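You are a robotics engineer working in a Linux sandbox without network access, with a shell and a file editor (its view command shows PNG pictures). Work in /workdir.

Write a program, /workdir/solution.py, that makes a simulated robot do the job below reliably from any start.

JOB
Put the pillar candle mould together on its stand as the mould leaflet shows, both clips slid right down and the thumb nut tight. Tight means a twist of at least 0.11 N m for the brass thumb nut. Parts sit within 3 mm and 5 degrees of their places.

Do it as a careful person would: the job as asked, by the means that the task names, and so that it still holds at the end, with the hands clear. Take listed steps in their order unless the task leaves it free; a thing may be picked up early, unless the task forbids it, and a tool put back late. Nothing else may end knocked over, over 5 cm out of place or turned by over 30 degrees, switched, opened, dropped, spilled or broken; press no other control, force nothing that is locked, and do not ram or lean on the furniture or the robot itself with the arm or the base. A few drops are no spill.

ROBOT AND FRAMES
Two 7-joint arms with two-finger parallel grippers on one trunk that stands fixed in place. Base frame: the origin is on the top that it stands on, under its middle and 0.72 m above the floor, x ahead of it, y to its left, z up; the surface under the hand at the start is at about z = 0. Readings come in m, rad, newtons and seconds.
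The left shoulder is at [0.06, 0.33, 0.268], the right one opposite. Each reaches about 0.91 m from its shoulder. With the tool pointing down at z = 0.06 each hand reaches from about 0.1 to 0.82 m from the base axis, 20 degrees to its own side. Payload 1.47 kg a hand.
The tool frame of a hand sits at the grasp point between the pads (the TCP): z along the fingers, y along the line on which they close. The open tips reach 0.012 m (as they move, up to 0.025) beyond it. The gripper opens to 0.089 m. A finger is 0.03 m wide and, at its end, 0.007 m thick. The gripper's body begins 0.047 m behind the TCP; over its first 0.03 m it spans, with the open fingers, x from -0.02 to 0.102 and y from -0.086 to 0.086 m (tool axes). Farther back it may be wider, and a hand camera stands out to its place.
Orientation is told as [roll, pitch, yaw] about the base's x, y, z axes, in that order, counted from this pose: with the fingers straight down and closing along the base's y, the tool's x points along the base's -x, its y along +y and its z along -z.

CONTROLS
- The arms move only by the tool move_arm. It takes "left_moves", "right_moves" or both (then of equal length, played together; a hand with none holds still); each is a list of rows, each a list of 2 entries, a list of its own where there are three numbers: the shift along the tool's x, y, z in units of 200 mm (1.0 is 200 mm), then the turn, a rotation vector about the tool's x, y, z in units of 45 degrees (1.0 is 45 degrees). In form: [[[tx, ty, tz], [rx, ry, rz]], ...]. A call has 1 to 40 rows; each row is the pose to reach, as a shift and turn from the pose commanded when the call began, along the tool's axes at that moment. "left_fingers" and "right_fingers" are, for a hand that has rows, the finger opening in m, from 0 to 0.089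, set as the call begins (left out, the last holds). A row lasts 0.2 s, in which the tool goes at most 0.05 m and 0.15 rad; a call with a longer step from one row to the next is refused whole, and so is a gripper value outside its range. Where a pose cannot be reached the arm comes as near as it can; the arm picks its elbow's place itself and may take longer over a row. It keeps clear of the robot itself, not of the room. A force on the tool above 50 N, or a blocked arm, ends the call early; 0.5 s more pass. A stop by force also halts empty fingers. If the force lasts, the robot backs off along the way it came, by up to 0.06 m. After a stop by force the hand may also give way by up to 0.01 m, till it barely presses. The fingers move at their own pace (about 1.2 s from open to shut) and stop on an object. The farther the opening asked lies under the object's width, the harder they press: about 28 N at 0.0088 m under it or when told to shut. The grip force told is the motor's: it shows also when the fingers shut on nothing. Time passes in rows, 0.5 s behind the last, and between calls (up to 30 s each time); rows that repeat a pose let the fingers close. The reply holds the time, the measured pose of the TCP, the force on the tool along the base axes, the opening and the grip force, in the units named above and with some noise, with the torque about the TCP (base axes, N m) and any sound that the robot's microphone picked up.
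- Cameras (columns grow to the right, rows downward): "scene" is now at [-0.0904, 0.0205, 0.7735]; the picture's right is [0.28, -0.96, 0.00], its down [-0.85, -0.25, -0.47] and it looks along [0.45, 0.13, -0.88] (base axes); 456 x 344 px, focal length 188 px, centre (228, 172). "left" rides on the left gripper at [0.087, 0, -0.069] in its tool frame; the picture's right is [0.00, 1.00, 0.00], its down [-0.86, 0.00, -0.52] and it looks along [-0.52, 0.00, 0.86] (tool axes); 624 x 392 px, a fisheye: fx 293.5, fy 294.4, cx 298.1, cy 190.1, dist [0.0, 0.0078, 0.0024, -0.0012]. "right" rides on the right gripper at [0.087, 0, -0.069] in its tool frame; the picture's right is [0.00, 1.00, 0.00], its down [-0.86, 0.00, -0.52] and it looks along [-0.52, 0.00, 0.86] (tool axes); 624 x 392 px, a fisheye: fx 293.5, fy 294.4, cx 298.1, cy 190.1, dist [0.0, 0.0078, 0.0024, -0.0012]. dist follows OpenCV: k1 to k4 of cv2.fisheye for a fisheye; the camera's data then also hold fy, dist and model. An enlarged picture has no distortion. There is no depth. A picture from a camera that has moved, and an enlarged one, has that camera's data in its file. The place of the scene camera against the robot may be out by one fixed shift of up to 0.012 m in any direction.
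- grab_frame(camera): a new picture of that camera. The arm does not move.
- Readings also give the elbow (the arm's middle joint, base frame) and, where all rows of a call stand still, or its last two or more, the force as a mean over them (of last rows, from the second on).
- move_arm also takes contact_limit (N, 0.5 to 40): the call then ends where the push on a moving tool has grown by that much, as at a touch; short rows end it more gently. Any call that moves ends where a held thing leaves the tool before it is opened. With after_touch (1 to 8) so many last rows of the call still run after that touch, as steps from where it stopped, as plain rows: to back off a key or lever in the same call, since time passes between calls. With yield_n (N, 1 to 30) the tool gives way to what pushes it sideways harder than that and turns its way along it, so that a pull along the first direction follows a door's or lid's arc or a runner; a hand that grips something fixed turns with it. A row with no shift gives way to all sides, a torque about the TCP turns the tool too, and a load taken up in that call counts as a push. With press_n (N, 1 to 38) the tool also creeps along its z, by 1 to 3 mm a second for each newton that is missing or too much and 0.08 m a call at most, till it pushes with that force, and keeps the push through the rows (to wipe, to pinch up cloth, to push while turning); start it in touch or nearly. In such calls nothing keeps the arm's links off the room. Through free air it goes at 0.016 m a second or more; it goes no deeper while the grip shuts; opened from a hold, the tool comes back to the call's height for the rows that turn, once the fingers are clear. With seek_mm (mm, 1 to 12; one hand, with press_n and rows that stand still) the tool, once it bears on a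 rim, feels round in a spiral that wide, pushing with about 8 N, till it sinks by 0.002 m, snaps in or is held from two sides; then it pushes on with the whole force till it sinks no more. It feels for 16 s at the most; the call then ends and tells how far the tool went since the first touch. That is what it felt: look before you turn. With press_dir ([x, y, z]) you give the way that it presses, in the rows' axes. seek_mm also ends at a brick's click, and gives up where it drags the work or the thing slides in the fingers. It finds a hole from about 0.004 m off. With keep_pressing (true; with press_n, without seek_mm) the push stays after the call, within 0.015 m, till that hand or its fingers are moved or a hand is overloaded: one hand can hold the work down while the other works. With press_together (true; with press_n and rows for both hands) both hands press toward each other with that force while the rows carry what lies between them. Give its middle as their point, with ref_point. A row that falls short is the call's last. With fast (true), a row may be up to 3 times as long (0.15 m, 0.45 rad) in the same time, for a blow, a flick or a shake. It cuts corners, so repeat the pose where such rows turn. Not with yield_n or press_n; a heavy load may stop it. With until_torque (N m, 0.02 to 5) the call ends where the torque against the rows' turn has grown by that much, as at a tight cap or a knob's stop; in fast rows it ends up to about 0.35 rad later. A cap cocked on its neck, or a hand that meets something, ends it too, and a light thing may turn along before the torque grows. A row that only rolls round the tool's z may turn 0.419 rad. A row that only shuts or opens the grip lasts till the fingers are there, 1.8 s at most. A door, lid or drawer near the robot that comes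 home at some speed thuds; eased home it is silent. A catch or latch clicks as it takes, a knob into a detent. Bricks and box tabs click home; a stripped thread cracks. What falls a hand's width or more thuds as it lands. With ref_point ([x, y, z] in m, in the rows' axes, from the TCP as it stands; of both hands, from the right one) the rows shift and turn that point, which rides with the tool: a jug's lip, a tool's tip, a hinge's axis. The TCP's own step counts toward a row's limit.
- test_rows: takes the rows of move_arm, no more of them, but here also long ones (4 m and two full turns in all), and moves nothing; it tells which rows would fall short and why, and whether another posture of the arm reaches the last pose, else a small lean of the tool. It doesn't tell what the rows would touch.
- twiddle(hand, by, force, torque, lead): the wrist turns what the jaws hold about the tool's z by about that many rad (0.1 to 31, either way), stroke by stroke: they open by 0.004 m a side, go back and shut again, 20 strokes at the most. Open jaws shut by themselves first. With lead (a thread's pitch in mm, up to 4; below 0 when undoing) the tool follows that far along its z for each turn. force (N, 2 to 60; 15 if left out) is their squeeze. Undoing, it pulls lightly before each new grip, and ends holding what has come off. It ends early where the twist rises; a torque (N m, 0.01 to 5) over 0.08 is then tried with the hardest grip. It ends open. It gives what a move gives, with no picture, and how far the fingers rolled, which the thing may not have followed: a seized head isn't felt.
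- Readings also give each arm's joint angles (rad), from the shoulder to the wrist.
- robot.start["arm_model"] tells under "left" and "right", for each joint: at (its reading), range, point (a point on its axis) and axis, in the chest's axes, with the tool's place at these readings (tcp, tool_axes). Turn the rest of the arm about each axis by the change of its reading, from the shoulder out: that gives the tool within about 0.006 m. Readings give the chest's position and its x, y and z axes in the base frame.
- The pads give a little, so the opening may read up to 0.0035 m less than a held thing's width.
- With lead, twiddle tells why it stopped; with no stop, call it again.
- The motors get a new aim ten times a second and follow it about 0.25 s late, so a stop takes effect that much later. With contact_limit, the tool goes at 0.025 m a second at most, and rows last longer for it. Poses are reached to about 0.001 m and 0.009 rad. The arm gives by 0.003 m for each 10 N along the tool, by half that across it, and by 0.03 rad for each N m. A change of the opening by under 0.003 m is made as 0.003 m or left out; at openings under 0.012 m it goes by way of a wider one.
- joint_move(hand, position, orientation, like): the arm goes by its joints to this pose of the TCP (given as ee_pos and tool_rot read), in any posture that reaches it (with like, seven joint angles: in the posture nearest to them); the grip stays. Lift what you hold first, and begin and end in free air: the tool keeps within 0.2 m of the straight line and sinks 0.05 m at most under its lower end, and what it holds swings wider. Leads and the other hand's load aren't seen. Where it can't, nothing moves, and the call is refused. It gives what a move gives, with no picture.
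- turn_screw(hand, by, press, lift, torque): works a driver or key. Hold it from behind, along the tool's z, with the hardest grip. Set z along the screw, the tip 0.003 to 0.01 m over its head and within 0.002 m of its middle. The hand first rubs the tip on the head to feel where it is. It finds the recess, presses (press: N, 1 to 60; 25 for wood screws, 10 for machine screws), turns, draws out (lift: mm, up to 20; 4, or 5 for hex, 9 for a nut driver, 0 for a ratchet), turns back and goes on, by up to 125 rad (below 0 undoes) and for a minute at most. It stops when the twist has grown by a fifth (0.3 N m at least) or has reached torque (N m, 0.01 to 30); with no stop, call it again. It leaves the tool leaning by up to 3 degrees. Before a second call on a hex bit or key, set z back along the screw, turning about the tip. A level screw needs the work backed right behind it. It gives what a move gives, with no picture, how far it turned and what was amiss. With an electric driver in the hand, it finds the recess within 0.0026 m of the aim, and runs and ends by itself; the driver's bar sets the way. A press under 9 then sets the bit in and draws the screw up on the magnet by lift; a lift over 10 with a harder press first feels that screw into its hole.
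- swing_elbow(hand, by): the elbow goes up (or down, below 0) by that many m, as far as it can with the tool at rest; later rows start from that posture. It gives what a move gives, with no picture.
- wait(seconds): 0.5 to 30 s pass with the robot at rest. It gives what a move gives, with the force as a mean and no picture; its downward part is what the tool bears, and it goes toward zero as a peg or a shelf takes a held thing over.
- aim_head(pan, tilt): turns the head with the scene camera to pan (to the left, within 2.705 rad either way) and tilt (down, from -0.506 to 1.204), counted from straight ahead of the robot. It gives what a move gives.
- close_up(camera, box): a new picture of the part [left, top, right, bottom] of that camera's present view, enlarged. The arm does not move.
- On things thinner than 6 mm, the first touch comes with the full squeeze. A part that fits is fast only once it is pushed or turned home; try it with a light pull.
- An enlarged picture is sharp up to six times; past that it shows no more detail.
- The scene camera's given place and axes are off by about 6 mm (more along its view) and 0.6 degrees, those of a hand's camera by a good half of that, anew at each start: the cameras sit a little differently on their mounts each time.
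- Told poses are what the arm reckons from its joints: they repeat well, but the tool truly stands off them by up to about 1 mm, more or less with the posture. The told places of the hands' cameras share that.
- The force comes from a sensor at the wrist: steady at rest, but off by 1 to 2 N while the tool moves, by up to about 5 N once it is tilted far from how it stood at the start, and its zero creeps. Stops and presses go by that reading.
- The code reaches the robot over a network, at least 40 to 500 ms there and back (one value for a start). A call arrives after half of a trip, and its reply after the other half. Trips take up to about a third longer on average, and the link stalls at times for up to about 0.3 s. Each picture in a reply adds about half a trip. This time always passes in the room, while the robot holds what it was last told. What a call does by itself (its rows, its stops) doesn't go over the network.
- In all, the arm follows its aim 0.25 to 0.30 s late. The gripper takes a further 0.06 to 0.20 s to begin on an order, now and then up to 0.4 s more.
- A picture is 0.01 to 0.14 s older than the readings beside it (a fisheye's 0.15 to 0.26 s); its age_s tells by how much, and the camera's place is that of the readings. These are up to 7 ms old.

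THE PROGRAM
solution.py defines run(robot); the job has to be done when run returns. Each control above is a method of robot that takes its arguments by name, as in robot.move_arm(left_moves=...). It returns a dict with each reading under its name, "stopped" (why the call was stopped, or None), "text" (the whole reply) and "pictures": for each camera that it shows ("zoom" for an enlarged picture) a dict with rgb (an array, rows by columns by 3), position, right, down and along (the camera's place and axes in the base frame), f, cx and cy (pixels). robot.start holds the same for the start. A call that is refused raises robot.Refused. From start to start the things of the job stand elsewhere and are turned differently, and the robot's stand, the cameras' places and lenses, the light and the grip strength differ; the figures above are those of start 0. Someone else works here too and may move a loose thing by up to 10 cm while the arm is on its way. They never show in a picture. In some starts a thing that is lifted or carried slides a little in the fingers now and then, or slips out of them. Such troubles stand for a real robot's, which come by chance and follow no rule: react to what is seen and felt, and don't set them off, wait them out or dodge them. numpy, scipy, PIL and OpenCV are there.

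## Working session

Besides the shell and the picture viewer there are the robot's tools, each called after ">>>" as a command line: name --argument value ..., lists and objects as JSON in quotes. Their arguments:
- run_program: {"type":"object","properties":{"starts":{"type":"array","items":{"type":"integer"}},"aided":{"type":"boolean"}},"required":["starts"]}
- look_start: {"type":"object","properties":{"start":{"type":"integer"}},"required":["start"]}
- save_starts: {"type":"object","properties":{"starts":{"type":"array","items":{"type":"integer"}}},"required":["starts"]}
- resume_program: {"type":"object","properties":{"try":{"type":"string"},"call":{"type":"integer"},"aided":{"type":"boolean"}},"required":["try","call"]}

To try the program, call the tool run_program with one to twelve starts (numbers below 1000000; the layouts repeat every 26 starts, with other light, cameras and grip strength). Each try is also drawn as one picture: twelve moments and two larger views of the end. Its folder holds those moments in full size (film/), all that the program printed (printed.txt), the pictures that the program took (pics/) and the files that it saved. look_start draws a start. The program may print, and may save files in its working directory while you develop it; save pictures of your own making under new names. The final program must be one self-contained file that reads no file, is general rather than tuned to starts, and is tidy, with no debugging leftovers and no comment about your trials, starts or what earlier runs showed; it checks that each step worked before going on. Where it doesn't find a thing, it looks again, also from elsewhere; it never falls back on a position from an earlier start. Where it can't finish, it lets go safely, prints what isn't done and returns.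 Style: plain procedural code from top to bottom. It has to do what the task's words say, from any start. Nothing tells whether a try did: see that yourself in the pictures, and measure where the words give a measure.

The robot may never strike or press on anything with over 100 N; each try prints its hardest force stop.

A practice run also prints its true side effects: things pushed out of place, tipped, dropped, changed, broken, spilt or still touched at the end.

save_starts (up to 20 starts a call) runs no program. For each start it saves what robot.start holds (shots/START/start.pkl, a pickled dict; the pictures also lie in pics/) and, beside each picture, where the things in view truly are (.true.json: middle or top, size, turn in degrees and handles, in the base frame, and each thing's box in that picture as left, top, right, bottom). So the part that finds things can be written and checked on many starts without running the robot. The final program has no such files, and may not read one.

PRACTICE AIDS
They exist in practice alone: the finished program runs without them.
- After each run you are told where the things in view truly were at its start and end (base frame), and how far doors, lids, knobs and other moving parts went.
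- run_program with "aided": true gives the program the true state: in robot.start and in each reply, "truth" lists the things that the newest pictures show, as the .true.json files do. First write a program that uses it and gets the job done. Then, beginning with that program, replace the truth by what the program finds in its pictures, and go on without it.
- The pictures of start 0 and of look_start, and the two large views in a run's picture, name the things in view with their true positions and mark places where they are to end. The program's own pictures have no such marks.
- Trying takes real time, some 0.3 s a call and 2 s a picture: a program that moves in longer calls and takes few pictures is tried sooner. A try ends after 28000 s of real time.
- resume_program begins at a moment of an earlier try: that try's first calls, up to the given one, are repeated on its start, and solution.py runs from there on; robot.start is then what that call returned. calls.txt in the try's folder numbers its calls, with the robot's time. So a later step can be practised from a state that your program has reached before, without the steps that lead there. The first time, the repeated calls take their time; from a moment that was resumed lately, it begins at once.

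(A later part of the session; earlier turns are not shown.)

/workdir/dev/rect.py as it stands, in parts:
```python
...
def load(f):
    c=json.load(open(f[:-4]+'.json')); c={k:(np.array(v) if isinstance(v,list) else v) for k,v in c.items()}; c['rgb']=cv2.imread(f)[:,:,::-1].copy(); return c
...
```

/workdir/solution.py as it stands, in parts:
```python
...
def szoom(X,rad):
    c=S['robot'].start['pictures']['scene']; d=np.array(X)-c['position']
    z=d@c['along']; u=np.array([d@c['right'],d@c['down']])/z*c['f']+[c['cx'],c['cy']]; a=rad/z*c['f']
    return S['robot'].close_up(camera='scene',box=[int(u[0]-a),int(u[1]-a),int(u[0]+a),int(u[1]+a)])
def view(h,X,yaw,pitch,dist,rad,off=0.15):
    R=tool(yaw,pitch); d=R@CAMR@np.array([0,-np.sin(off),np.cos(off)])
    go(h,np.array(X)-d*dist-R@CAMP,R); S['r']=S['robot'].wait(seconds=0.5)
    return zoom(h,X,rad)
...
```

```bash
cd /workdir; sed -e "s/the arm would meet the robot's body/BODY/; s/another posture of the arm reaches the last pose/OTHER/; s/no clear posture reaches the last pose from here/NONE/; s/(1 is at the shoulder)//; s/  */ /g" runs/007*/printed.txt
```

```text
J 3.14 -0.7 [-0.672, -0.733, -0.021, 2.454, -0.014, 1.419, 0.012] 3.7
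 0.035 0.16 joint 2, 4 at its end ; short by 0.012 m and 0.0 rad; NONE; it does with the tool turned by [0.332, 0.401, 0.0] rad about the base axes) 0.4
 0.1 0.13 joint 2, 4 at its end ; short by 0.009 m and 0.0 rad; NONE; it does with the tool turned by [0.332, 0.401, 0.0] rad about the base axes) 0.3
J 3.14 0 [-0.002, -0.731, 0.003, 2.452, 0.0, 1.421, 0.003] 6.0
 0.035 0.16 joint 2, 4 at its end ; short by 0.01 m and 0.017 rad; NONE; it does with the tool turned by [0.0, 0.524, 0.0] rad about the base axes) 0.4
 0.1 0.13 joint 2, 4 at its end ; short by 0.01 m and 0.0 rad; NONE; it does with the tool turned by [0.0, 0.524, 0.0] rad about the base axes) 0.4
J 3.14 0.7 [0.696, -0.73, 0.005, 2.45, 0.003, 1.421, 0.0] 8.2
 0.035 0.17 joint 4 at its end ; short by 0.01 m and 0.0 rad; NONE; it does with the tool turned by [-0.524, 0.052, 0.0] rad about the base axes) 0.4
 0.1 0.13 joint 2, 4 at its end ; short by 0.01 m and 0.0 rad; NONE; it does with the tool turned by [-0.524, 0.052, 0.0] rad about the base axes) 0.4
J -1.57 -0.7 [-0.674, -0.728, -0.019, 2.449, -0.012, 1.421, -1.559] 11.4
 0.035 0.17 joint 4 at its end ; short by 0.01 m and 0.0 rad; NONE) 0.5
 0.1 0.15 BODY; short by 0.009 m and 0.0 rad; NONE) 0.4
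J -1.57 0 [0.021, -0.731, -0.012, 2.452, -0.01, 1.419, -1.559] 13.6
 0.035 0.17 joint 4 at its end ; short by 0.01 m and 0.0 rad; NONE) 0.4
 0.1 0.15 BODY; short by 0.009 m and 0.0 rad; NONE) 0.4
J -1.57 0.7 [0.703, -0.728, -0.002, 2.45, -0.002, 1.419, -1.571] 15.8
 0.035 0.17 joint 4 at its end ; short by 0.01 m and 0.0 rad; NONE) 0.4
 0.1 0.15 BODY; short by 0.005 m and 0.0 rad; NONE) 0.3
J 1.57 -0.7 [-0.707, -0.73, 0.005, 2.45, 0.003, 1.419, 1.571] 20.9
 0.035 0.17 joint 4 at its end ; short by 0.01 m and 0.0 rad; NONE) 0.5
 0.1 0.15 BODY; short by 0.009 m and 0.0 rad; NONE) 0.4
J 1.57 0 [-0.024, -0.731, 0.019, 2.452, 0.012, 1.419, 1.562] 23.4
 0.035 0.17 joint 4 at its end ; short by 0.01 m and 0.0 rad; NONE) 0.4
 0.1 0.15 BODY; short by 0.009 m and 0.0 rad; NONE) 0.3
J 1.57 0.7 [0.656, -0.73, 0.033, 2.449, 0.021, 1.421, 1.55] 25.5
 0.035 0.17 joint 4 at its end ; short by 0.01 m and 0.0 rad; NONE) 0.4
 0.1 0.15 BODY; short by 0.005 m and 0.0 rad; NONE) 0.4
J 3.14 -0.7 [-0.106, -0.815, -0.41, 2.438, -0.291, 1.478, 0.337] 28.3
 0.035 0.17 joint 4 at its end ; short by 0.009 m and 0.0 rad; NONE) 0.4
 0.1 0.13 joint 2, 4 at its end ; short by 0.01 m and 0.0 rad; NONE; it does with the tool turned by [0.332, 0.401, 0.0] rad about the base axes) 0.4
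J 3.14 0 [0.726, -0.864, -0.483, 2.435, -0.363, 1.511, 0.419] 30.7
 0.035 0.17 joint 4 at its end ; short by 0.01 m and 0.0 rad; NONE; it does with the tool turned by [0.0, 0.524, 0.0] rad about the base axes) 0.4
 0.1 0.13 joint 2, 4 at its end ; short by 0.01 m and 0.0 rad; NONE; it does with the tool turned by [0.0, 0.524, 0.0] rad about the base axes) 0.4
J 3.14 0.7 [1.41, -0.855, -0.475, 2.435, -0.354, 1.506, 0.412] 32.9
 0.035 0.17 joint 4 at its end ; short by 0.01 m and 0.0 rad; NONE; it does with the tool turned by [-0.524, 0.052, 0.0] rad about the base axes) 0.4
 0.1 0.13 joint 2, 4 at its end ; short by 0.01 m and 0.0 rad; NONE; it does with the tool turned by [-0.524, 0.052, 0.0] rad about the base axes) 0.3
J -1.57 -0.7 [-0.04, -0.836, -0.449, 2.435, -0.326, 1.496, -1.192] 36.2
 0.035 0.16 joint 2, 4 at its end ; short by 0.01 m and 0.017 rad; NONE) 0.4
 0.1 0.15 BODY; short by 0.009 m and 0.0 rad; NONE) 0.5
J -1.57 0 [0.616, -0.822, -0.419, 2.438, -0.305, 1.485, -1.225] 38.5
 0.035 0.16 joint 2, 4 at its end ; short by 0.01 m and 0.017 rad; NONE) 0.4
 0.1 0.15 BODY; short by 0.009 m and 0.0 rad; NONE) 0.4
J -1.57 0.7 [1.44, -0.862, -0.494, 2.429, -0.367, 1.517, -1.148] 40.9
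 0.035 0.17 joint 4 at its end ; short by 0.01 m and 0.0 rad; NONE) 0.4
 0.1 0.15 BODY; short by 0.004 m and 0.0 rad; NONE) 0.4
J 1.57 -0.7 [-0.04, -0.836, -0.447, 2.435, -0.326, 1.496, 1.944] 45.8
 0.035 0.17 joint 4 at its end ; short by 0.01 m and 0.0 rad; NONE) 0.4
 0.1 0.15 BODY; short by 0.009 m and 0.0 rad; NONE) 0.4
J 1.57 0 [0.703, -0.848, -0.469, 2.433, -0.351, 1.504, 1.977] 48.1
 0.035 0.17 joint 4 at its end ; short by 0.01 m and 0.0 rad; NONE) 0.5
 0.1 0.15 BODY; short by 0.01 m and 0.0 rad; NONE) 0.4
J 1.57 0.7 [1.382, -0.845, -0.459, 2.436, -0.339, 1.499, 1.962] 50.5
 0.035 0.17 joint 4 at its end ; short by 0.01 m and 0.0 rad; NONE) 0.4
 0.1 0.15 BODY; short by 0.004 m and 0.0 rad; NONE) 0.4
right [ 0.25 -0.1 0.2 ] -> [0.2504, -0.1002, 0.2006] [0.003, -0.002, -1.572] None [0.901, -0.579, -0.017, 2.644, -0.014, 1.075, -0.677] []
[0.2501, -0.1004, 0.2002] [0.003, 0.0, -1.572]
right [ 0.25 -0.1 0.2 ] -> [0.2501, -0.1004, 0.2002] [0.003, 0.0, -1.572] None [0.901, -0.579, -0.017, 2.648, -0.014, 1.072, -0.675] []
[0.2501, -0.1004, 0.2002] [0.003, 0.0, -1.572]
right [ 0.25 -0.1 0.2 ] -> [0.2493, -0.0991, 0.2] [-0.004, 0.004, -1.564] None [0.904, -0.574, -0.023, 2.644, -0.009, 1.073, -0.688] []
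right [ 0.25 -0.1 0.2 ] -> [0.2499, -0.1004, 0.1998] [0.0, -0.009, -1.573] None [0.901, -0.572, -0.016, 2.641, -0.016, 1.079, -0.675] []
right [ 0.25 -0.1 0.2 ] -> [0.25, -0.1004, 0.1999] [0.005, 0.0, -1.573] None [0.901, -0.579, -0.017, 2.648, -0.014, 1.072, -0.677] []
right [ 0.25 -0.1 0.195] -> [0.2507, -0.0994, 0.1951] [-0.005, 0.003, -1.564] None [0.902, -0.565, -0.024, 2.653, -0.009, 1.056, -0.691] []
right [ 0.25 -0.1 0.19] -> [0.2502, -0.0999, 0.1898] [0.005, 0.0, -1.572] None [0.899, -0.565, -0.016, 2.669, -0.014, 1.035, -0.677] []
right [ 0.25 -0.1 0.185] -> [0.2498, -0.1008, 0.1851] [-0.004, 0.004, -1.572] None [0.901, -0.562, -0.023, 2.679, -0.009, 1.023, -0.684] []
right [ 0.25 -0.1 0.18] -> [0.2499, -0.0996, 0.1802] [0.0, -0.007, -1.564] None [0.901, -0.545, -0.016, 2.681, -0.016, 1.011, -0.682] []
right [ 0.25 -0.1 0.175] -> [0.2499, -0.0997, 0.175] [0.004, 0.0, -1.572] None [0.899, -0.543, -0.016, 2.698, -0.012, 0.984, -0.675] []
right [ 0.25 -0.1 0.17] -> [0.2498, -0.1004, 0.1693] [-0.003, 0.003, -1.572] None [0.899, -0.534, -0.023, 2.709, -0.007, 0.967, -0.684] []
[0.2497, -0.1005, 0.1599] [-0.003, 0.003, -1.572]
[0.2499, -0.1003, 0.1499] [-0.003, 0.003, -1.572]
[0.2498, -0.1006, 0.1396] [-0.003, 0.003, -1.572]
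[0.2494, -0.0999, 0.1301] [-0.003, 0.003, -1.572]
[0.2501, -0.1002, 0.1195] [-0.003, 0.003, -1.572]
[0.2502, -0.1004, 0.11] [-0.003, 0.003, -1.572]
[0.2502, -0.0999, 0.1202] [-0.003, 0.005, -1.572]
[0.2497, -0.1004, 0.1297] [-0.003, 0.005, -1.572]
[0.2496, -0.1006, 0.1403] [-0.003, 0.003, -1.572]
 
```

```bash
cd /workdir
mkdir -p dev/src && cat > dev/src/10_shapes.py <<'E'
"""Assemble the pillar candle mould: seal, two halves, two clips, collar, centring bar, thumb nut.

Parts are found by colour in the hand cameras and measured by fitting their edges. Poses are 4 x 4
matrices in the base frame, in metres; the shapes of the parts are drawn in millimetres.
"""
import re

import cv2
import numpy as np
from scipy.optimize import least_squares
from scipy.spatial import cKDTree
from scipy.spatial.transform import Rotation

MM = 0.001
DEG = np.pi / 180
X, Y, Z = np.eye(3)


# ---------------------------------------------------------------- poses

def frame(position=(0, 0, 0), turn=(0, 0, 0)):
    pose = np.eye(4)
    pose[:3, :3] = cv2.Rodrigues(np.array(turn, float))[0]
    pose[:3, 3] = position
    return pose


def turned(turn):
    return frame(turn=turn)


def inverse(pose):
    return np.linalg.inv(pose)


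def carry(pose, points):
    """The points, given in the pose's frame, in the frame that the pose is given in."""
    return np.asarray(points) @ pose[:3, :3].T + pose[:3, 3]


def turn_of(pose):
    return Rotation.from_matrix(pose[:3, :3]).as_rotvec()


def twist_of(pose):
    return np.r_[pose[:3, 3], turn_of(pose)]


def nudged(pose, twist):
    return pose @ frame(twist[:3], twist[3:])


def norm(vectors):
    return np.linalg.norm(vectors, axis=-1)


def unit(vectors):
    return vectors / np.maximum(norm(vectors), 1e-12)[..., None]


def angle_between(a, b):
    return np.arccos(np.clip(unit(a) @ unit(b), -1, 1))


def wrapped(angle):
    return (angle + np.pi) % (2 * np.pi) - np.pi


def heading(vector):
    return np.arctan2(vector[1], vector[0])


# ---------------------------------------------------------------- shapes of the parts

def loft(sections, ring=False):
    """A solid through like cross-sections, as vertices and triangles; open ends are capped in strips."""
    sections = np.array(sections, float) * MM
    count, n = sections.shape[:2]
    quads = [[i * n + j, i * n + (j + 1) % n, (i + 1) % count * n + (j + 1) % n, (i + 1) % count * n + j]
             for i in range(count if ring else count - 1) for j in range(n)]
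    if not ring:
        cap = np.array([[j, j + 1, n - 2 - j, n - 1 - j] for j in range(n // 2 - 1)])
        quads += list(cap[:, ::-1]) + list(cap + (count - 1) * n)
    quads = np.array(quads)
    vertices, faces = sections.reshape(-1, 3), np.vstack([quads[:, [0, 1, 2]], quads[:, [0, 2, 3]]])
    return vertices, faces if np.linalg.det(vertices[faces]).sum() > 0 else faces[:, ::-1]


def lathe(profile, sides=40):
    angles = np.arange(sides) * 2 * np.pi / sides
    return loft([[(r * np.cos(a), r * np.sin(a), z) for r, z in profile] for a in angles], ring=True)


def extrude(*levels):
    return loft([[(x, y, z) for x, y in outline] for z, outline in levels])


def block(x0, x1, y0, y1, z0, z1):
    outline = [(x0, y0), (x1, y0), (x1, y1), (x0, y1)]
    return extrude((z0, outline), (z1, outline))


def shape(solids, spacing=2.5 * MM):
    """Triangles of a part, and points along its edges with their direction and both face normals."""
    triangles, samples = [], []
    for vertices, faces in solids:
        corners = vertices[faces]
        normals = unit(np.cross(corners[:, 1] - corners[:, 0], corners[:, 2] - corners[:, 0]))
        triangles.append(corners)
        owner = {(f[k], f[(k + 1) % 3]): n for f, n in zip(faces, normals) for k in range(3)}
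        for (a, b), normal in owner.items():
            if a < b and abs(normal @ owner[b, a]) < 0.9995:
                run = vertices[b] - vertices[a]
                count = max(1, round(norm(run) / spacing))
                samples += [(vertices[a] + run * (k + 0.5) / count, unit(run), normal, owner[b, a])
                            for k in range(count)]
    points, runs, first, second = np.array(samples).transpose(1, 0, 2)
    return dict(triangles=np.vstack(triangles), points=points, runs=runs, normals=(first, second),
                sharp=(first * second).sum(1) < 0.9, middle=(points.min(0) + points.max(0)) / 2,
                radius=norm(points - (points.min(0) + points.max(0)) / 2).max())


E
cat > dev/params.py <<'E'
P=dict(
stand=dict(ri=28.8,rt=31.3,ro=36,zt=20,zc=16,zb=12,a=22,bx0=31,bx1=45.3,by0=7,byt=8.8,by1=15,bzt=20,bzc=16,rr=2.5,rtip=1.5,ztip=132,zch=130.5),
half=dict(ri=24.8,ro=27.5,ft=2.5,bx=36,w=40,bt=5.5,btt=2.7,zt=68,h=80,y0=0.),
clip=dict(x0=-5.8,x1=-2.5,x2=2.6,x3=5.8,w=9.3,c=6,s=3.6,lead=1.2,lz=3.,h=70),
seal=dict(r=24.5,rt=22,zc=9,h=12,rh=3,rs=4.5,zs=2.),
collar=dict(ro=29.5,ri=27,h=25,rb=20.5,zs=6.,rs=24.3,rsb=22.5,zk=6.),
nut=dict(r=13,rt=12,c=1.,h=12,rh=2.8),
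bar=dict(l=38,w=8,h=10,rh=3,rs=4.3,zs=1.5))
def m_stand(ri,rt,ro,zt,zc,zb,a,bx0,bx1,by0,byt,by1,bzt,bzc,rr,rtip,ztip,zch):
    S=[lathe([(0.01,zb),(rr,zb),(rr,zch),(rtip,ztip),(0.01,ztip)],24)]
    for s in (1,-1):
        S.append(loft([[(r*np.cos(t),s*r*np.sin(t),z) for r,z in [(ri,zb),(ri,zc),(rt,zt),(ro,zt),(ro,zc),(ro,zb)]] for t in np.linspace(a,180-a,19)*DEG]))
        for e in (1,-1):
            S.append(loft([[(e*x,s*y,z) for y,z in [(by0,zb),(by0,bzc),(byt,bzt),(by1,bzt),(by1,bzc),(by1,zb)]] for x in (bx0,bx1)]))
    return S
def m_half(ri,ro,ft,bx,w,bt,btt,zt,h,y0):
    def sec(b):
        a0=np.arcsin(ft/ro); a1=np.arcsin(y0/ri)
        outer=[(ro*np.cos(t),ro*np.sin(t)) for t in np.linspace(a0,np.pi-a0,25)]
        inner=[(ri*np.cos(t),ri*np.sin(t)) for t in np.linspace(np.pi-a1,a1,25)]
        return [(w,b),(bx,b),(bx,ft)]+outer+[(-bx,ft),(-bx,b),(-w,b),(-w,y0),(-bx-1,y0),(-bx,y0)]+inner+[(bx,y0),(bx+1,y0),(w,y0)]
    return [extrude((0,sec(bt)),(zt,sec(bt)),(h,sec(btt)))]
def m_clip(x0,x1,x2,x3,w,c,s,lead,lz,h):
    def sec(e): return [(x0,s+e),(x0,w),(x3,w),(x3,-w),(x0,-w),(x0,-s-e),(x1,-s-e),(x1,-c-e),(x2,-c-e),(x2,c+e),(x1,c+e),(x1,s+e)]
    return [extrude((0,sec(lead)),(lz,sec(0)),(h-lz,sec(0)),(h,sec(lead)))]
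def m_seal(r,rt,zc,h,rh,rs,zs): return [lathe([(rs,0),(r,0),(r,zc),(rt,h),(rh,h),(rh,zs)])]
def m_collar(ro,ri,h,rb,zs,rs,rsb,zk): return [lathe([(rb,0),(rsb,0),(rs,zs),(ro,zs),(ro,h),(ri,h)])]
def m_nut(r,rt,c,h,rh): return [lathe([(rh,0),(rt,0),(r,c),(r,h-c),(rt,h),(rh,h)],32)]
def m_bar(l,w,h,rh,rs,zs):
    rim=[(l,y) for y in (-w/2,0,w/2)]+[(x,w) for x in (l,14,6,2,-2,-6,-14,-l)]
    rim+=[(-x,-y) for x,y in rim]
    an=(np.arange(len(rim))-1)*2*np.pi/len(rim)
    return [loft([[(rs*np.cos(a),rs*np.sin(a),0),(x,y,0),(x,y,h),(rh*np.cos(a),rh*np.sin(a),h),(rh*np.cos(a),rh*np.sin(a),zs)] for (x,y),a in zip(rim,an)],ring=True)]
def model(k,**kw): return shape(globals()['m_'+k](**{**P[k],**kw}))
E
cat > dev/src/30_edges.py <<'E'
# ---------------------------------------------------------------- measuring a part by its edges

def project(view, points):
    local = (points - view["pose"][:3, 3]) @ view["pose"][:3, :3]
    if view["fisheye"]:
        off_axis = np.maximum(norm(local[..., :2]), 1e-9)
        angle = np.arctan2(off_axis, local[..., 2])
        scale = angle * (1 + angle ** 2 * np.polyval(view["dist"][::-1], angle ** 2)) / off_axis
    else:
        scale = 1 / np.maximum(local[..., 2], 0.01)
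    return local[..., :2] * scale[..., None] * view["focal"] + view["centre"]


def sample(image, pixels):
    flat = np.float32(pixels).reshape(-1, 2)
    rows = -(-len(flat) // 1000)
    grid = np.resize(flat, (rows, 1000, 2))
    values = cv2.remap(image, grid, None, cv2.INTER_LINEAR, borderMode=cv2.BORDER_REPLICATE)
    return values.reshape(-1, *image.shape[2:])[:len(flat)].reshape(*pixels.shape[:-1], *image.shape[2:])


def in_picture(view, pixels, border=3):
    size = np.array(view["rgb"].shape[1::-1])
    return np.all((pixels > border) & (pixels < size - 1 - border), axis=-1)


def find_edges(view):
    """Add the picture's colour edges to the view, and for 12 directions a map of the nearest one."""
    smooth = cv2.GaussianBlur(np.sqrt(np.float32(view["rgb"]) + 20), (0, 0), 1.2)
    gx, gy = cv2.Scharr(smooth, -1, 1, 0) / 32, cv2.Scharr(smooth, -1, 0, 1) / 32
    xx, yy, xy = (gx * gx).sum(2), (gy * gy).sum(2), (gx * gy).sum(2)
    strength = np.sqrt((xx + yy + np.hypot(xx - yy, 2 * xy)) / 2)
    rows, columns = np.nonzero(strength > max(0.06, 3.5 * np.percentile(strength, 40)))
    direction = np.arctan2(2 * xy, xx - yy)[rows, columns] / 2
    normals = np.c_[np.cos(direction), np.sin(direction)]
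    step = normals / np.abs(normals).max(1, keepdims=True)
    pixels, peak = np.c_[columns, rows], strength[rows, columns]
    ahead, behind = sample(strength, pixels + step), sample(strength, pixels - step)
    crest = (peak > ahead) & (peak >= behind)
    shift = (ahead - behind)[crest] / (2 * (2 * peak - ahead - behind)[crest])
    pixels, direction = pixels[crest], direction[crest]
    view["edge_points"] = np.vstack([[-1e4, -1e4], pixels + step[crest] * shift[:, None]])
    view["edge_normals"] = np.vstack([[1, 0], normals[crest]])
    view["edge_strength"] = np.r_[0, peak[crest]]
    gaps, nearest = [], []
    for k in range(12):
        chosen = np.flatnonzero(np.abs(np.sin(direction - k * np.pi / 12)) < np.sin(18 * DEG))
        blank = np.ones(strength.shape, np.uint8)
        blank[pixels[chosen, 1], pixels[chosen, 0]] = 0
        gap, label = cv2.distanceTransformWithLabels(blank, cv2.DIST_L2, 5, labelType=cv2.DIST_LABEL_PIXEL)
        gap[[0, -1]] = gap[:, [0, -1]] = 1e3
        gaps.append(np.minimum(gap, 1e3))
        nearest.append(np.int32(np.r_[0, chosen + 1])[label])
    view["gaps"], view["nearest"] = np.array(gaps), np.array(nearest)


def edge_index(view, points, runs):
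    """Where model edge points fall in the edge maps, with their pixels and their normals in the picture."""
    pixels = project(view, points)
    along = unit(project(view, points + runs * 1e-4) - pixels)
    normals = along[..., ::-1] * [1, -1]
    bins = np.rint(np.arctan2(normals[..., 1], normals[..., 0]) * 12 / np.pi).astype(int) % 12
    cell = np.rint(np.clip(pixels, 0, np.array(view["rgb"].shape[1::-1]) - 1)).astype(int)
    return (bins, cell[..., 1], cell[..., 0]), pixels, normals


def hidden(eye, points, triangles):
    corners = triangles - eye
    corners = corners[np.linalg.det(corners) < -1e-13]
    weights = np.float32(np.linalg.inv(corners).transpose(2, 0, 1)) @ np.float32(points - eye).T
    return ((weights.min(0) > 0) & (weights.sum(0) > 1.003)).any(0)


def outline(model, pose, view):
    """The edge points of the model, and their directions, that this view shows."""
    eye = carry(inverse(pose), view["pose"][:3, 3])
    first, second = ((normal * unit(eye - model["points"])).sum(1) for normal in model["normals"])
    crease = model["sharp"] & (np.minimum(first, second) > 0.06)
    chosen = np.flatnonzero(crease | (first * second < 0))
    points = model["points"][chosen]
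    screens = np.vstack([model["triangles"], carry(inverse(pose), view["screens"])])
    chosen = chosen[~hidden(eye, points, screens) & in_picture(view, project(view, carry(pose, points)))]
    return model["points"][chosen], model["runs"][chosen]


def pixel_size(view, point):
    return norm(point - view["pose"][:3, 3]) / view["focal"][0]


def mismatch(view, poses, points, runs, reach):
    """For each pose, the mean gap between model and picture edges, as a share of the reach in pixels."""
    turns = poses[:, :3, :3].transpose(0, 2, 1)
    index = edge_index(view, points @ turns + poses[:, None, :3, 3], runs @ turns)[0]
    return np.minimum(view["gaps"][index] / reach, 1).mean(1)


def jiggle(model, pose, view, shift, turn):
    """The best match among random poses that lie ever closer round the best one so far."""
    chance = np.random.default_rng(0)
    size = pixel_size(view, pose[:3, 3])
    for scale in (1, 0.7, 0.45, 0.3, 0.2):
        points, runs = outline(model, pose, view)
        if len(points) < 20:
            break
        some = chance.permutation(len(points))[:90]
        steps = chance.normal(size=(400, 6)) * scale * np.repeat([shift, turn], 3)
        steps[0] = 0
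        poses = np.tile(pose, (len(steps), 1, 1))
        poses[:, :3, :3] = Rotation.from_rotvec(steps[:, 3:]).as_matrix() @ pose[:3, :3]
        poses[:, :3, 3] = carry(pose, points.mean(0)) + steps[:, :3] - poses[:, :3, :3] @ points.mean(0)
        reach = max(2.5, 1.2 * scale * shift / size)
        pose = poses[np.argmin(mismatch(view, poses, points[some], runs[some], reach))]
    return pose


def fit(model, pose, view, reach=1.0 * MM):
    """Pull the model's edges onto the picture's: the pose, its information matrix and the share matched."""
    start, size = pose, pixel_size(view, pose[:3, 3])
    prior = np.diag(np.repeat([1 / (3 * MM), 1 / (5 * DEG)], 3) ** 2)
    final = max(0.8, 0.1 * MM / size)
    for step, width in enumerate(np.r_[np.geomspace(max(reach / size, final), final, 12), [final] * 3]):
        if step % 4 == 0:
            points, runs = outline(model, pose, view)
            if len(points) < 20:
                return dict(pose=start, information=prior, matched=0.0)
        index, pixels, normals = edge_index(view, carry(pose, points), runs @ pose[:3, :3].T)
        nearest = view["nearest"][index]
        offsets = view["edge_points"][nearest] - pixels
        gaps = (offsets * normals).sum(1)
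        misses = np.maximum(np.abs(gaps), norm(offsets) - 1.5)
        weights = np.minimum(1, view["edge_strength"][nearest] / 0.2) / (1 + (misses / width) ** 2) ** 2 / width ** 2
        slopes = np.array([((project(view, carry(nudged(pose, small), points)) - pixels) * normals).sum(1)
                           for small in np.eye(6) * 1e-6]).T / 1e-6
        information = slopes.T @ (slopes * weights[:, None]) + prior
        pull = slopes.T @ (weights * gaps) - prior @ twist_of(inverse(start) @ pose)
        pose = nudged(pose, np.linalg.solve(information, pull))
    return dict(pose=pose, information=information, matched=np.mean(np.exp(-(misses / (2.5 * final)) ** 2)))


E
cat > dev/lib.py <<'E'
import json,glob,sys,time,pickle
for f in ['dev/src/10_shapes.py','dev/params.py','dev/src/30_edges.py']: exec(open('/workdir/'+f).read())
def loadv(f,fix=np.eye(4),edges=True):
    c=json.load(open(f[:-4]+'.json')); T=np.eye(4); T[:3,:3]=Rotation.from_matrix(np.array([c['right'],c['down'],c['along']]).T).as_matrix(); T[:3,3]=c['position']
    v=dict(told=T,pose=T@fix,focal=np.array([c['f'],c.get('fy',c['f'])]),centre=np.array([c['cx'],c['cy']])-0.5,fisheye='dist' in c,dist=np.array(c.get('dist',[0])),rgb=cv2.imread(f)[:,:,::-1].copy(),screens=np.zeros((0,3,3)),name=f)
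    if edges: find_edges(v)
    return v
def draw(v,m,pose,im=None,txt=''):
    if im is None: im=v['rgb'][:,:,::-1].copy()
    p,r=outline(m,pose,v)
    idx,px,n=edge_index(v,carry(pose,p),r@pose[:3,:3].T)
    for q,g in zip(px,v['gaps'][idx]):
        cv2.circle(im,tuple(int(x*16) for x in q),20,(0,255,0) if g<2.1 else (0,0,255),-1,cv2.LINE_AA,4)
    cv2.putText(im,txt,(4,18),0,0.6,(255,255,0),2)
    return im
def sheet(ims,out,cols=3,size=560):
    o=[]
    for i in ims:
        s=size/max(i.shape[:2]); i=cv2.resize(i,None,fx=s,fy=s,interpolation=cv2.INTER_AREA); o.append(np.pad(i,((0,size-i.shape[0]),(0,size-i.shape[1]),(0,0))))
    while len(o)%cols: o.append(np.zeros_like(o[0]))
    cv2.imwrite(out,np.vstack([np.hstack(o[j:j+cols]) for j in range(0,len(o),cols)]))
def show(p): return f"{np.round(p[:3,3]*1e3,2)} rpy {np.round(Rotation.from_matrix(p[:3,:3]).as_euler('xyz',degrees=True),2)}"
np.set_printoptions(suppress=True,linewidth=200)
E
cat > dev/t1.py <<'E'
exec(open('dev/lib.py').read())
L=lambda n: loadv(f'runs/005_start20/pics/{n:03d}_zoom.png')
st=frame([.235,-.04,0],-90*DEG*Z); hf=frame([.3,.37,.006],87*DEG*Z)@frame([0,-.0137,0])
ly=frame([.219,.126,0.0275],177*DEG*Z)@turned(-90*DEG*X)@frame([0,0,-.04])
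J=[('stand',7,st),('stand',3,st),('half',24,hf),('half',16,ly),('collar',33,frame([.209,.277,.006])),('seal',34,frame([.205,.37,.006])),('clip',48,frame([.31,-.25,.006],-90*DEG*Z)),('bar',42,frame([.214,-.273,.006],117*DEG*Z)),('nut',43,frame([.206,-.369,0]))]
ims=[]
for k,n,p in J:
    t=time.time(); m=model(k); t1=time.time(); v=L(n); t2=time.time()
    p=jiggle(m,p,v,3*MM,3*DEG); t3=time.time(); r=fit(m,p,v); t4=time.time()
    print(k,len(m['points']),show(r['pose']),round(r['matched'],2),np.round([t1-t,t2-t1,t3-t2,t4-t3],2))
    im=v['rgb'][:,:,::-1].copy(); e=np.rint(v['edge_points'][1:]).astype(int).clip(0,np.array(im.shape[1::-1])-1); im[e[:,1],e[:,0]]=(255,0,255)
    ims.append(draw(v,m,r['pose'],im))
sheet(ims,'dev/a.png')
E
python3 dev/t1.py
```

```text
stand 3332 [237.27 -41.29  -0.9 ] rpy [ -1.3    0.11 -89.93] 0.73 [0.05 0.3  0.06 0.03]
stand 3332 [235.46 -41.84  -4.44] rpy [  0.63  -1.62 -89.27] 0.52 [0.05 0.23 0.06 0.03]
half 2015 [314.12 367.94   7.31] rpy [-0.25 -0.18 86.8 ] 0.8 [0.03 0.19 0.05 0.02]
half 2015 [219.76 165.62  28.94] rpy [-90.4    0.11 176.77] 0.85 [0.03 0.18 0.05 0.02]
collar 1240 [210.4  277.02   6.69] rpy [0.18 0.14 1.47] 0.85 [0.02 0.18 0.05 0.01]
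seal 760 [207.36 371.04   6.18] rpy [-0.06  0.19 -4.17] 0.84 [0.02 0.16 0.05 0.01]
clip 418 [ 309.31 -250.48    5.98] rpy [ -0.68  -1.97 -90.59] 0.78 [0.01 0.18 0.04 0.01]
bar 330 [ 212.47 -273.78    0.44] rpy [  0.56   0.09 117.15] 0.98 [0.01 0.16 0.04 0.01]
nut 544 [ 204.01 -368.92   -4.63] rpy [-0.06 -0.09  8.24] 0.9 [0.01 0.16 0.05 0.01]
```

View /workdir/dev/a.png

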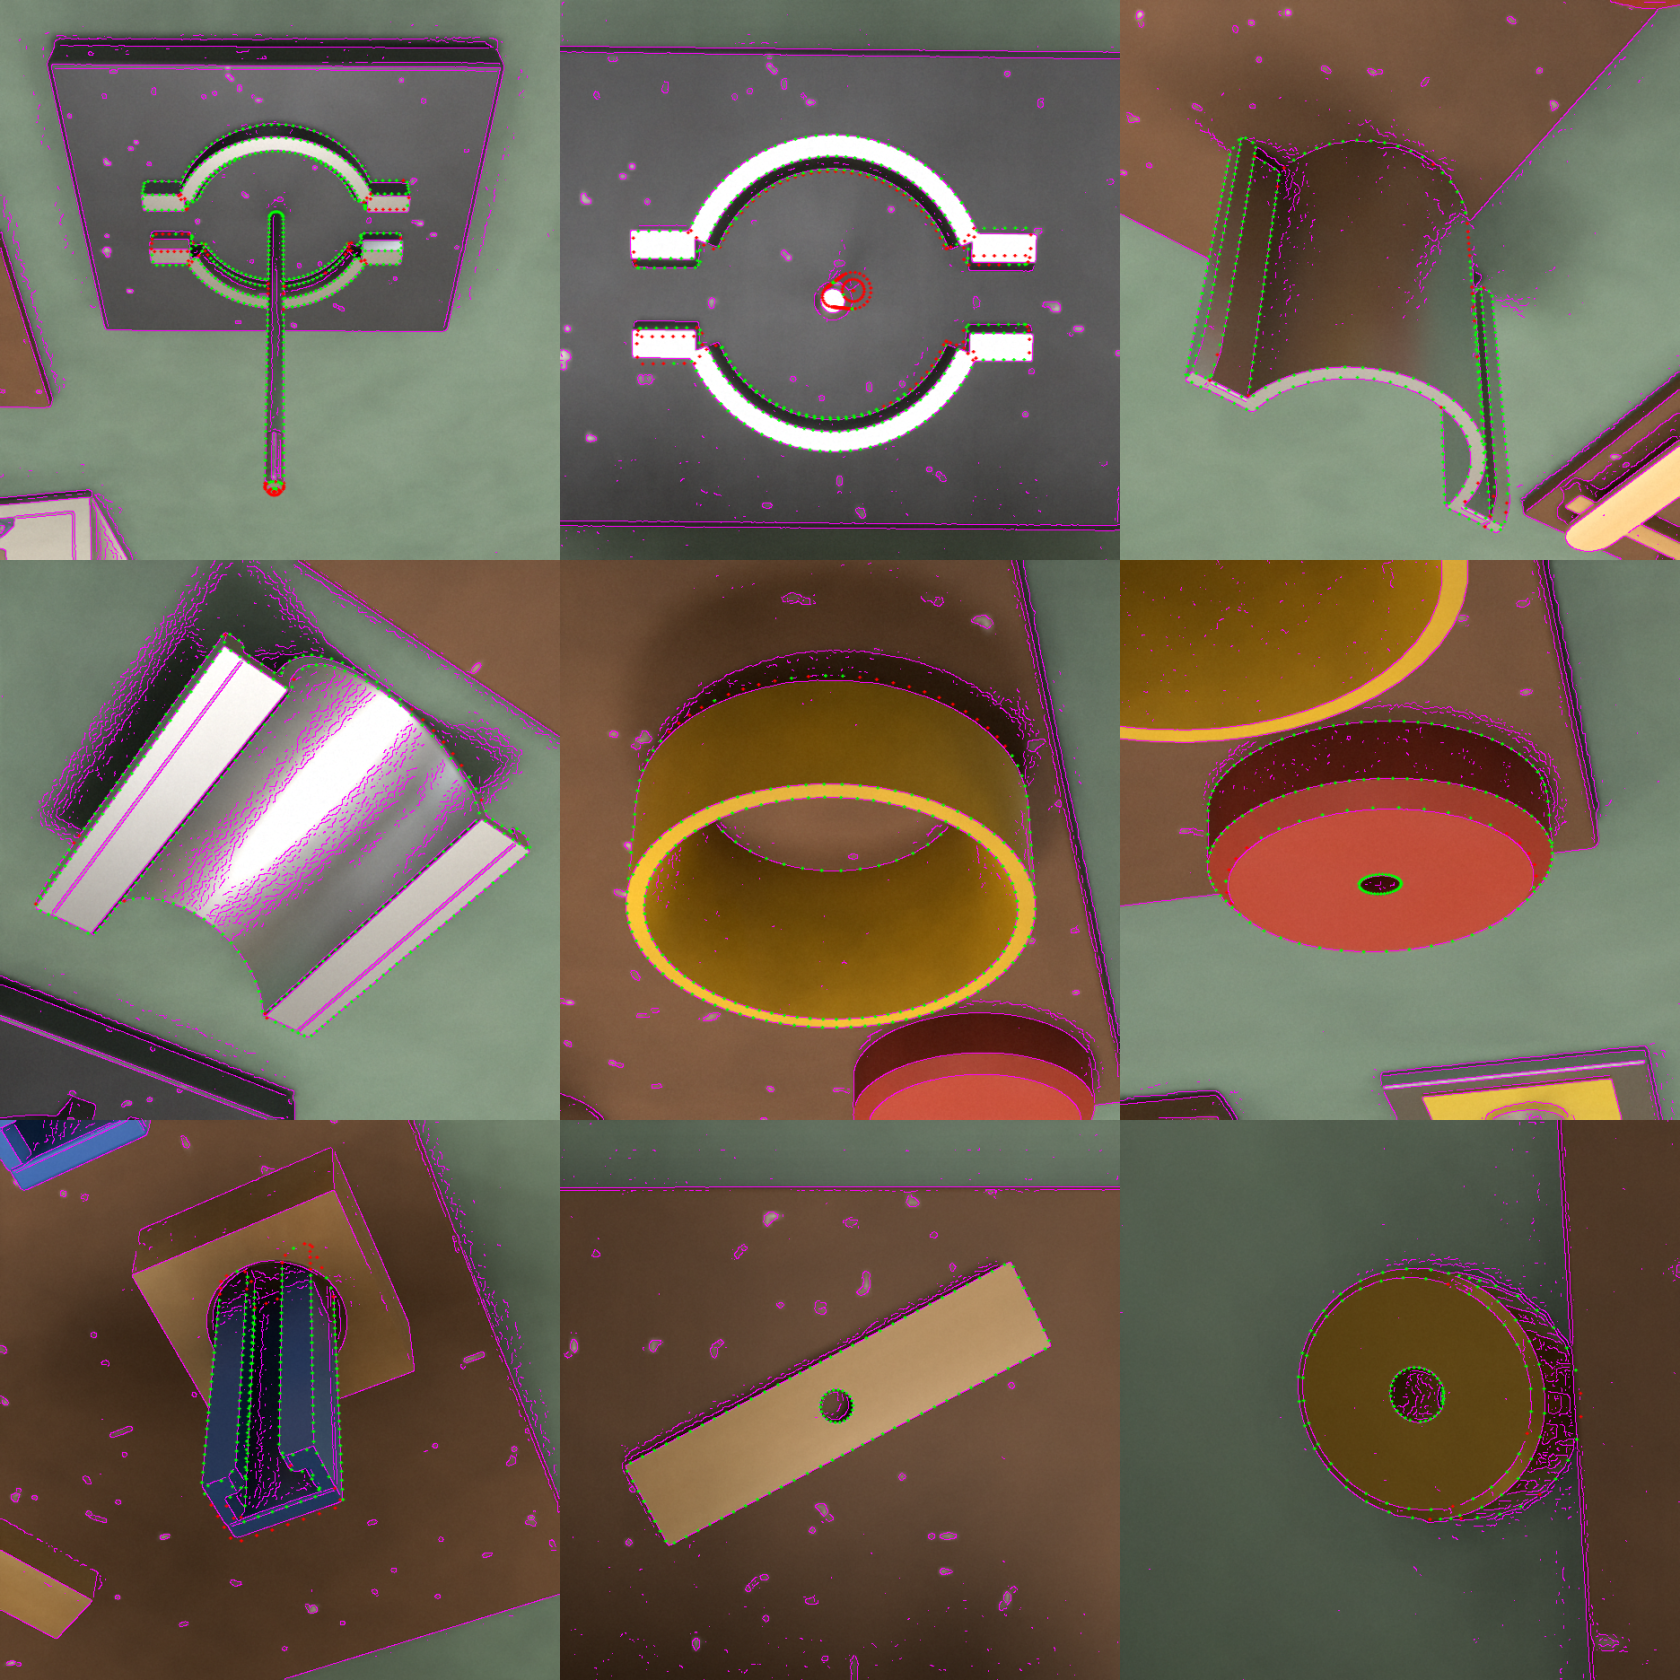

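```bash
cd /workdir && cat > dev/src/20_arms.py <<'E'
# ---------------------------------------------------------------- arms

HANDS = ("left", "right")
SIDE = {"left": 1, "right": -1}
POINTING_DOWN = np.diag([-1.0, 1, -1, 1])
CAMERA = frame((0.087, 0, -0.069), -0.544 * Y) @ turned(90 * DEG * Z)
WIDE = 0.089


def note(cell, reply):
    """Keep a reply's readings, and pull the commanded poses back to them where a hand was stopped."""
    cell["reading"] = reply
    for hand in HANDS:
        aim, now = cell["aim"].setdefault(hand, tool_pose(cell, hand)), tool_pose(cell, hand)
        if norm(aim[:3, 3] - now[:3, 3]) > 1.5 * MM:
            aim[:3, 3] = now[:3, 3]
        if norm(turn_of(inverse(aim) @ now)) > 0.02:
            aim[:3, :3] = now[:3, :3]
    return reply


def tool_pose(cell, hand):
    turn = Rotation.from_euler("xyz", cell["reading"][hand + "_tool_rot"]).as_rotvec()
    return frame(cell["reading"][hand + "_ee_pos"], turn) @ POINTING_DOWN


def opening(cell, hand):
    return cell["reading"][hand + "_opening"]


def force(cell, hand):
    return np.array(cell["reading"][hand + "_contact_force"])


def shoulder(cell, hand):
    start = cell["robot"].start
    return np.array(start["arm_model"][hand]["point"][0]) + start["chest position"]


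def tip_reach(gap):
    """How far the finger tips lie beyond the TCP at this opening: the fingers swing on 55 mm links."""
    return np.sqrt(0.055 ** 2 - (gap / 2 - 0.009) ** 2) - 0.030


def hand_boxes(gap):
    """Lower and upper corners, in the tool frame, of boxes round the hand. The pads come first."""
    side, tip = gap / 2 / MM, tip_reach(gap) / MM
    finger = [(-16, side, tip - 38, 16, side + 7, tip), (-8, side, tip - 42, 8, side + 13, tip - 9),
              (-15, side + 2, tip - 47, 15, side + 17, tip - 39), (-15, side + 2, tip - 53, 15, side + 23, tip - 47),
              (-15, side / 2 + 4, -90, 15, side + 34, tip - 53), (-7, side, -90, 7, 0.8 * side + 53, tip - 59)]
    boxes = [box for x0, y0, z0, x1, y1, z1 in finger
             for box in ((x0, y0, z0, x1, y1, z1), (x0, -y1, z0, x1, -y0, z1))]
    boxes += [(-23, -52, -70, 31, 52, -47), (-29, -52, -100, 34, 52, -70), (-40, -52, -300, 40, 52, -100),
              (-58, -19, -126, -29, 19, -82), (75, -14, -101, 112, 14, -66), (34, -7, -128, 60, 7, -103),
              (60, -7, -115, 88, 7, -90)]
    return np.array(boxes).reshape(-1, 2, 3) * MM


def between(start, end, length=0.04, angle=0.13):
    """Poses from after start up to end, in steps no longer than this."""
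    step = twist_of(inverse(start) @ end)
    count = int(max(1, np.ceil(norm(step[:3]) / length), np.ceil(norm(step[3:]) / angle)))
    return [nudged(start, step * k / count) for k in range(1, count + 1)]


def rows_for(cell, hand, poses):
    steps = [twist_of(inverse(cell["aim"][hand]) @ pose) for pose in poses]
    return [[(step[:3] / 0.2).tolist(), (step[3:] / (45 * DEG)).tolist()] for step in steps]


def send(cell, hand, poses, fingers=None, **options):
    """One call of move_arm, with a row for each pose."""
    options[hand + "_moves"] = rows_for(cell, hand, poses)
    if fingers is not None:
        options[hand + "_fingers"] = float(np.clip(fingers, 0, WIDE))
    reply = cell["robot"].move_arm(**options)
    cell["aim"][hand] = poses[-1].copy()
    return note(cell, reply)


def move(cell, hand, waypoints, fingers=None, length=0.04, **options):
    """Go through the waypoints; True if the hand got to the last one."""
    starts = [cell["aim"][hand]] + waypoints[:-1]
    poses = [pose for start, end in zip(starts, waypoints) for pose in between(start, end, length)]
    poses.append(waypoints[-1])
    while poses:
        turns = [norm(turn_of(inverse(cell["aim"][hand]) @ pose)) for pose in poses[:40]]
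        count = next((k for k, turn in enumerate(turns) if turn > 2.9), len(turns))
        if send(cell, hand, poses[:count], fingers, **options)["stopped"]:
            return False
        poses, fingers = poses[count:], None
    miss = twist_of(inverse(waypoints[-1]) @ tool_pose(cell, hand))
    return norm(miss[:3]) < 4 * MM and norm(miss[3:]) < 2 * DEG


def in_reach(cell, hand, waypoints):
    reply = cell["robot"].test_rows(**{hand + "_moves": rows_for(cell, hand, waypoints)})
    return "fall short" not in reply["text"]


def arm_terms(cell, hand, pose):
    """A pose as seen from the shoulder: bearing, distance, height, lean (2) and roll from camera-outward."""
    offset = pose[:3, 3] - shoulder(cell, hand)
    local = turned(-heading(offset) * Z) @ pose
    lean = unit(np.cross(-Z, local[:3, 2])) * angle_between(-Z, local[:3, 2])
    roll = -heading((turned(-lean) @ local)[:3, 0])
    return np.array([heading(offset), norm(offset[:2]), pose[2, 3], lean[0], lean[1], roll])


def arm_pose(cell, hand, terms):
    bearing, distance, height, lean_x, lean_y, roll = terms
    pivot = frame(shoulder(cell, hand) * [1, 1, 0], bearing * Z)
    return pivot @ frame((distance, 0, height), (lean_x, lean_y, 0)) @ turned(np.pi * X) @ turned(roll * Z)


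def wrist_roll(cell, hand):
    """The hand's present roll, counted through as the last joint counts it."""
    joint = -SIDE[hand] * cell["reading"][hand + "_joint angles"][6]
    return joint + wrapped(arm_terms(cell, hand, cell["aim"][hand])[5] - joint)


def route(cell, hand, start, roll, goal, height):
    """Waypoints up to the height, round the shoulder and down to the goal; and the roll at their end."""
    first, last = arm_terms(cell, hand, start), arm_terms(cell, hand, goal)
    first[5] = roll
    if abs(wrapped(last[5] - roll)) < 0.5:
        last[5] = roll + wrapped(last[5] - roll)
    first[2], last[2] = max(first[2], height), max(last[2], height)
    count = int(np.ceil(np.max(np.abs(last - first) / [0.35, 0.2, 0.2, 0.4, 0.4, 0.7])))
    bulge = np.clip(0.27 - (first[1] + last[1]) / 2, 0, 0.03 * abs(last[5] - first[5]))
    waypoints = []
    for share in np.linspace(0, 1, count + 1):
        terms = first + share * (last - first)
        terms[1] += bulge * np.sin(share * np.pi)
        waypoints.append(arm_pose(cell, hand, terms))
    return waypoints + [goal], last[5]


def travel(cell, hand, goal, height, fingers=None):
    waypoints = route(cell, hand, cell["aim"][hand], wrist_roll(cell, hand), goal, height)[0]
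    return move(cell, hand, waypoints, fingers)


def park(cell, hand, bearing=0.0):
    """Lift the hand above everything and bring the arm back to its side, elbow up."""
    home = arm_pose(cell, hand, (bearing, 0.27, 0.33, 0, -15 * DEG, 0))
    travel(cell, hand, home, 0.33, WIDE)
    joints = cell["reading"][hand + "_joint angles"]
    if abs(joints[2]) > 0.25 or norm(twist_of(inverse(home) @ tool_pose(cell, hand))) > 0.05:
        orientation = Rotation.from_rotvec(turn_of(home @ POINTING_DOWN)).as_euler("xyz")
        note(cell, cell["robot"].joint_move(hand=hand, position=home[:3, 3].tolist(), orientation=orientation.tolist(),
                                            like=[-SIDE[hand] * bearing, -0.9, 0, 2.5, 0, 1.3, 0]))
        move(cell, hand, [home])


# ---------------------------------------------------------------- hand cameras

def box_triangles(boxes):
    return np.vstack([vertices[faces] for vertices, faces in (block(*box.T.ravel() / MM) for box in boxes)])


def view_from(cell, hand, picture):
    """A picture with its camera's corrected pose, and the hand's own outline as a screen before it."""
    axes = np.array([picture["right"], picture["down"], picture["along"]]).T
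    told = frame(picture["position"], Rotation.from_matrix(axes).as_rotvec())
    tool = tool_pose(cell, hand)
    boxes = hand_boxes(opening(cell, hand))[:13] + np.array([[-1], [1]]) * MM
    return dict(rgb=picture["rgb"], told=told, pose=told @ cell["mount"][hand], tool=tool, hand=hand,
                focal=np.array([picture["f"], picture.get("fy", picture["f"])]),
                centre=np.array([picture["cx"], picture["cy"]]) - 0.5,
                fisheye=picture.get("model") == "fisheye", dist=np.array(picture.get("dist", [0])),
                screens=carry(tool, box_triangles(boxes)))


def wide_view(cell, hand):
    return view_from(cell, hand, cell["robot"].grab_frame(camera=hand)["pictures"][hand])


def close_view(cell, hand, points, margin=8 * MM):
    """An enlarged picture of these points with its edges, or None if they are out of the camera's view."""
    wide = view_from(cell, hand, cell["lens"][hand])
    wide["pose"] = wide["tool"] @ cell["camera"][hand] @ cell["mount"][hand]
    pixels = project(wide, points)
    if not in_picture(wide, pixels.mean(0), 10):
        return None
    half = np.ptp(pixels, axis=0) / 2 + margin / pixel_size(wide, points.mean(0))
    half = np.maximum(half, 50 * half / half.max())
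    middle = (pixels.min(0) + pixels.max(0)) / 2
    box = np.clip([middle - half, middle + half], 0, wide["rgb"].shape[1::-1])
    view = view_from(cell, hand, cell["robot"].close_up(camera=hand, box=box.astype(int).ravel().tolist())["pictures"]["zoom"])
    find_edges(view)
    return view


def new_cell(robot):
    """All that the program knows about the robot and the bench."""
    cell = dict(robot=robot, aim={}, mount={hand: np.eye(4) for hand in HANDS}, camera={}, lens={})
    note(cell, robot.start)
    for hand in HANDS:
        cell["lens"][hand] = robot.start["pictures"][hand]
        cell["camera"][hand] = inverse(tool_pose(cell, hand)) @ view_from(cell, hand, cell["lens"][hand])["told"]
    return cell


E
cat > dev/collect.py <<'E'
import pickle
def keep(v,**kw):
    if v is None: return
    d={k:x for k,x in v.items() if k in('told','pose','tool','hand','focal','centre','fisheye','dist','screens')}; d['png']=cv2.imencode('.png',v['rgb'])[1]; d.update(kw); KEPT.append(d)
KEPT=[]
def cube(c,r): return np.array(c)+r*np.vstack([np.eye(3),-np.eye(3)])
def run(robot):
    cell=new_cell(robot); T={}
    for h in HANDS: park(cell,h)
    for h in HANDS:
        for b in (35,-10,-55):
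            travel(cell,h,arm_pose(cell,h,(SIDE[h]*b*DEG,0.27,0.33,0,-15*DEG,0)),0.33)
            r=robot.grab_frame(camera=h); v=view_from(cell,h,r['pictures'][h]); keep(v,tag='survey')
            for t in r['truth']:
                T[(t['name'],tuple(t['centre']))]=t
                if any(k in t['name'] for k in ('seal','half','blue','collar','bar','nut','stand')) and norm(np.array(t['centre'][:2])-v['pose'][:2,3])<(0.25 if 'half' in t['name'] else 0.17):
                    keep(close_view(cell,h,cube(t['centre'],max(t['size'])*0.65)),tag='far',truth=t)
        park(cell,h)
    st=[t for t in T.values() if 'stand' in t['name']][0]; c=np.array(st['centre'])*[1,1,0]
    for h in HANDS:
        if norm((c-shoulder(cell,h))[:2])>0.65: continue
        for roll,tilt in ((-2.0,0),(-0.7,25),(0.7,-15),(2.0,10)):
            tm=arm_terms(cell,h,frame(c)); p=arm_pose(cell,h,(tm[0],tm[1],0.10,0,0,roll))@turned(tilt*DEG*Y)@frame((0,0,-0.09))
            ok=travel(cell,h,p,0.19); print(h,ok,cell['reading'][h+'_joint angles'],file=open('log.txt','a'))
            keep(close_view(cell,h,np.vstack([cube(c+0.016*Z,0.045)*[1,1,0]+0.016*Z,c+0.132*Z])),tag='stand',truth=st)
        keep(wide_view(cell,h),tag='wide')
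        park(cell,h)
    pickle.dump((KEPT,list(T.values())),open('views.pkl','wb'))
E
cat dev/src/10_shapes.py dev/src/20_arms.py dev/src/30_edges.py dev/collect.py > solution.py
```

```text
(no output)
```

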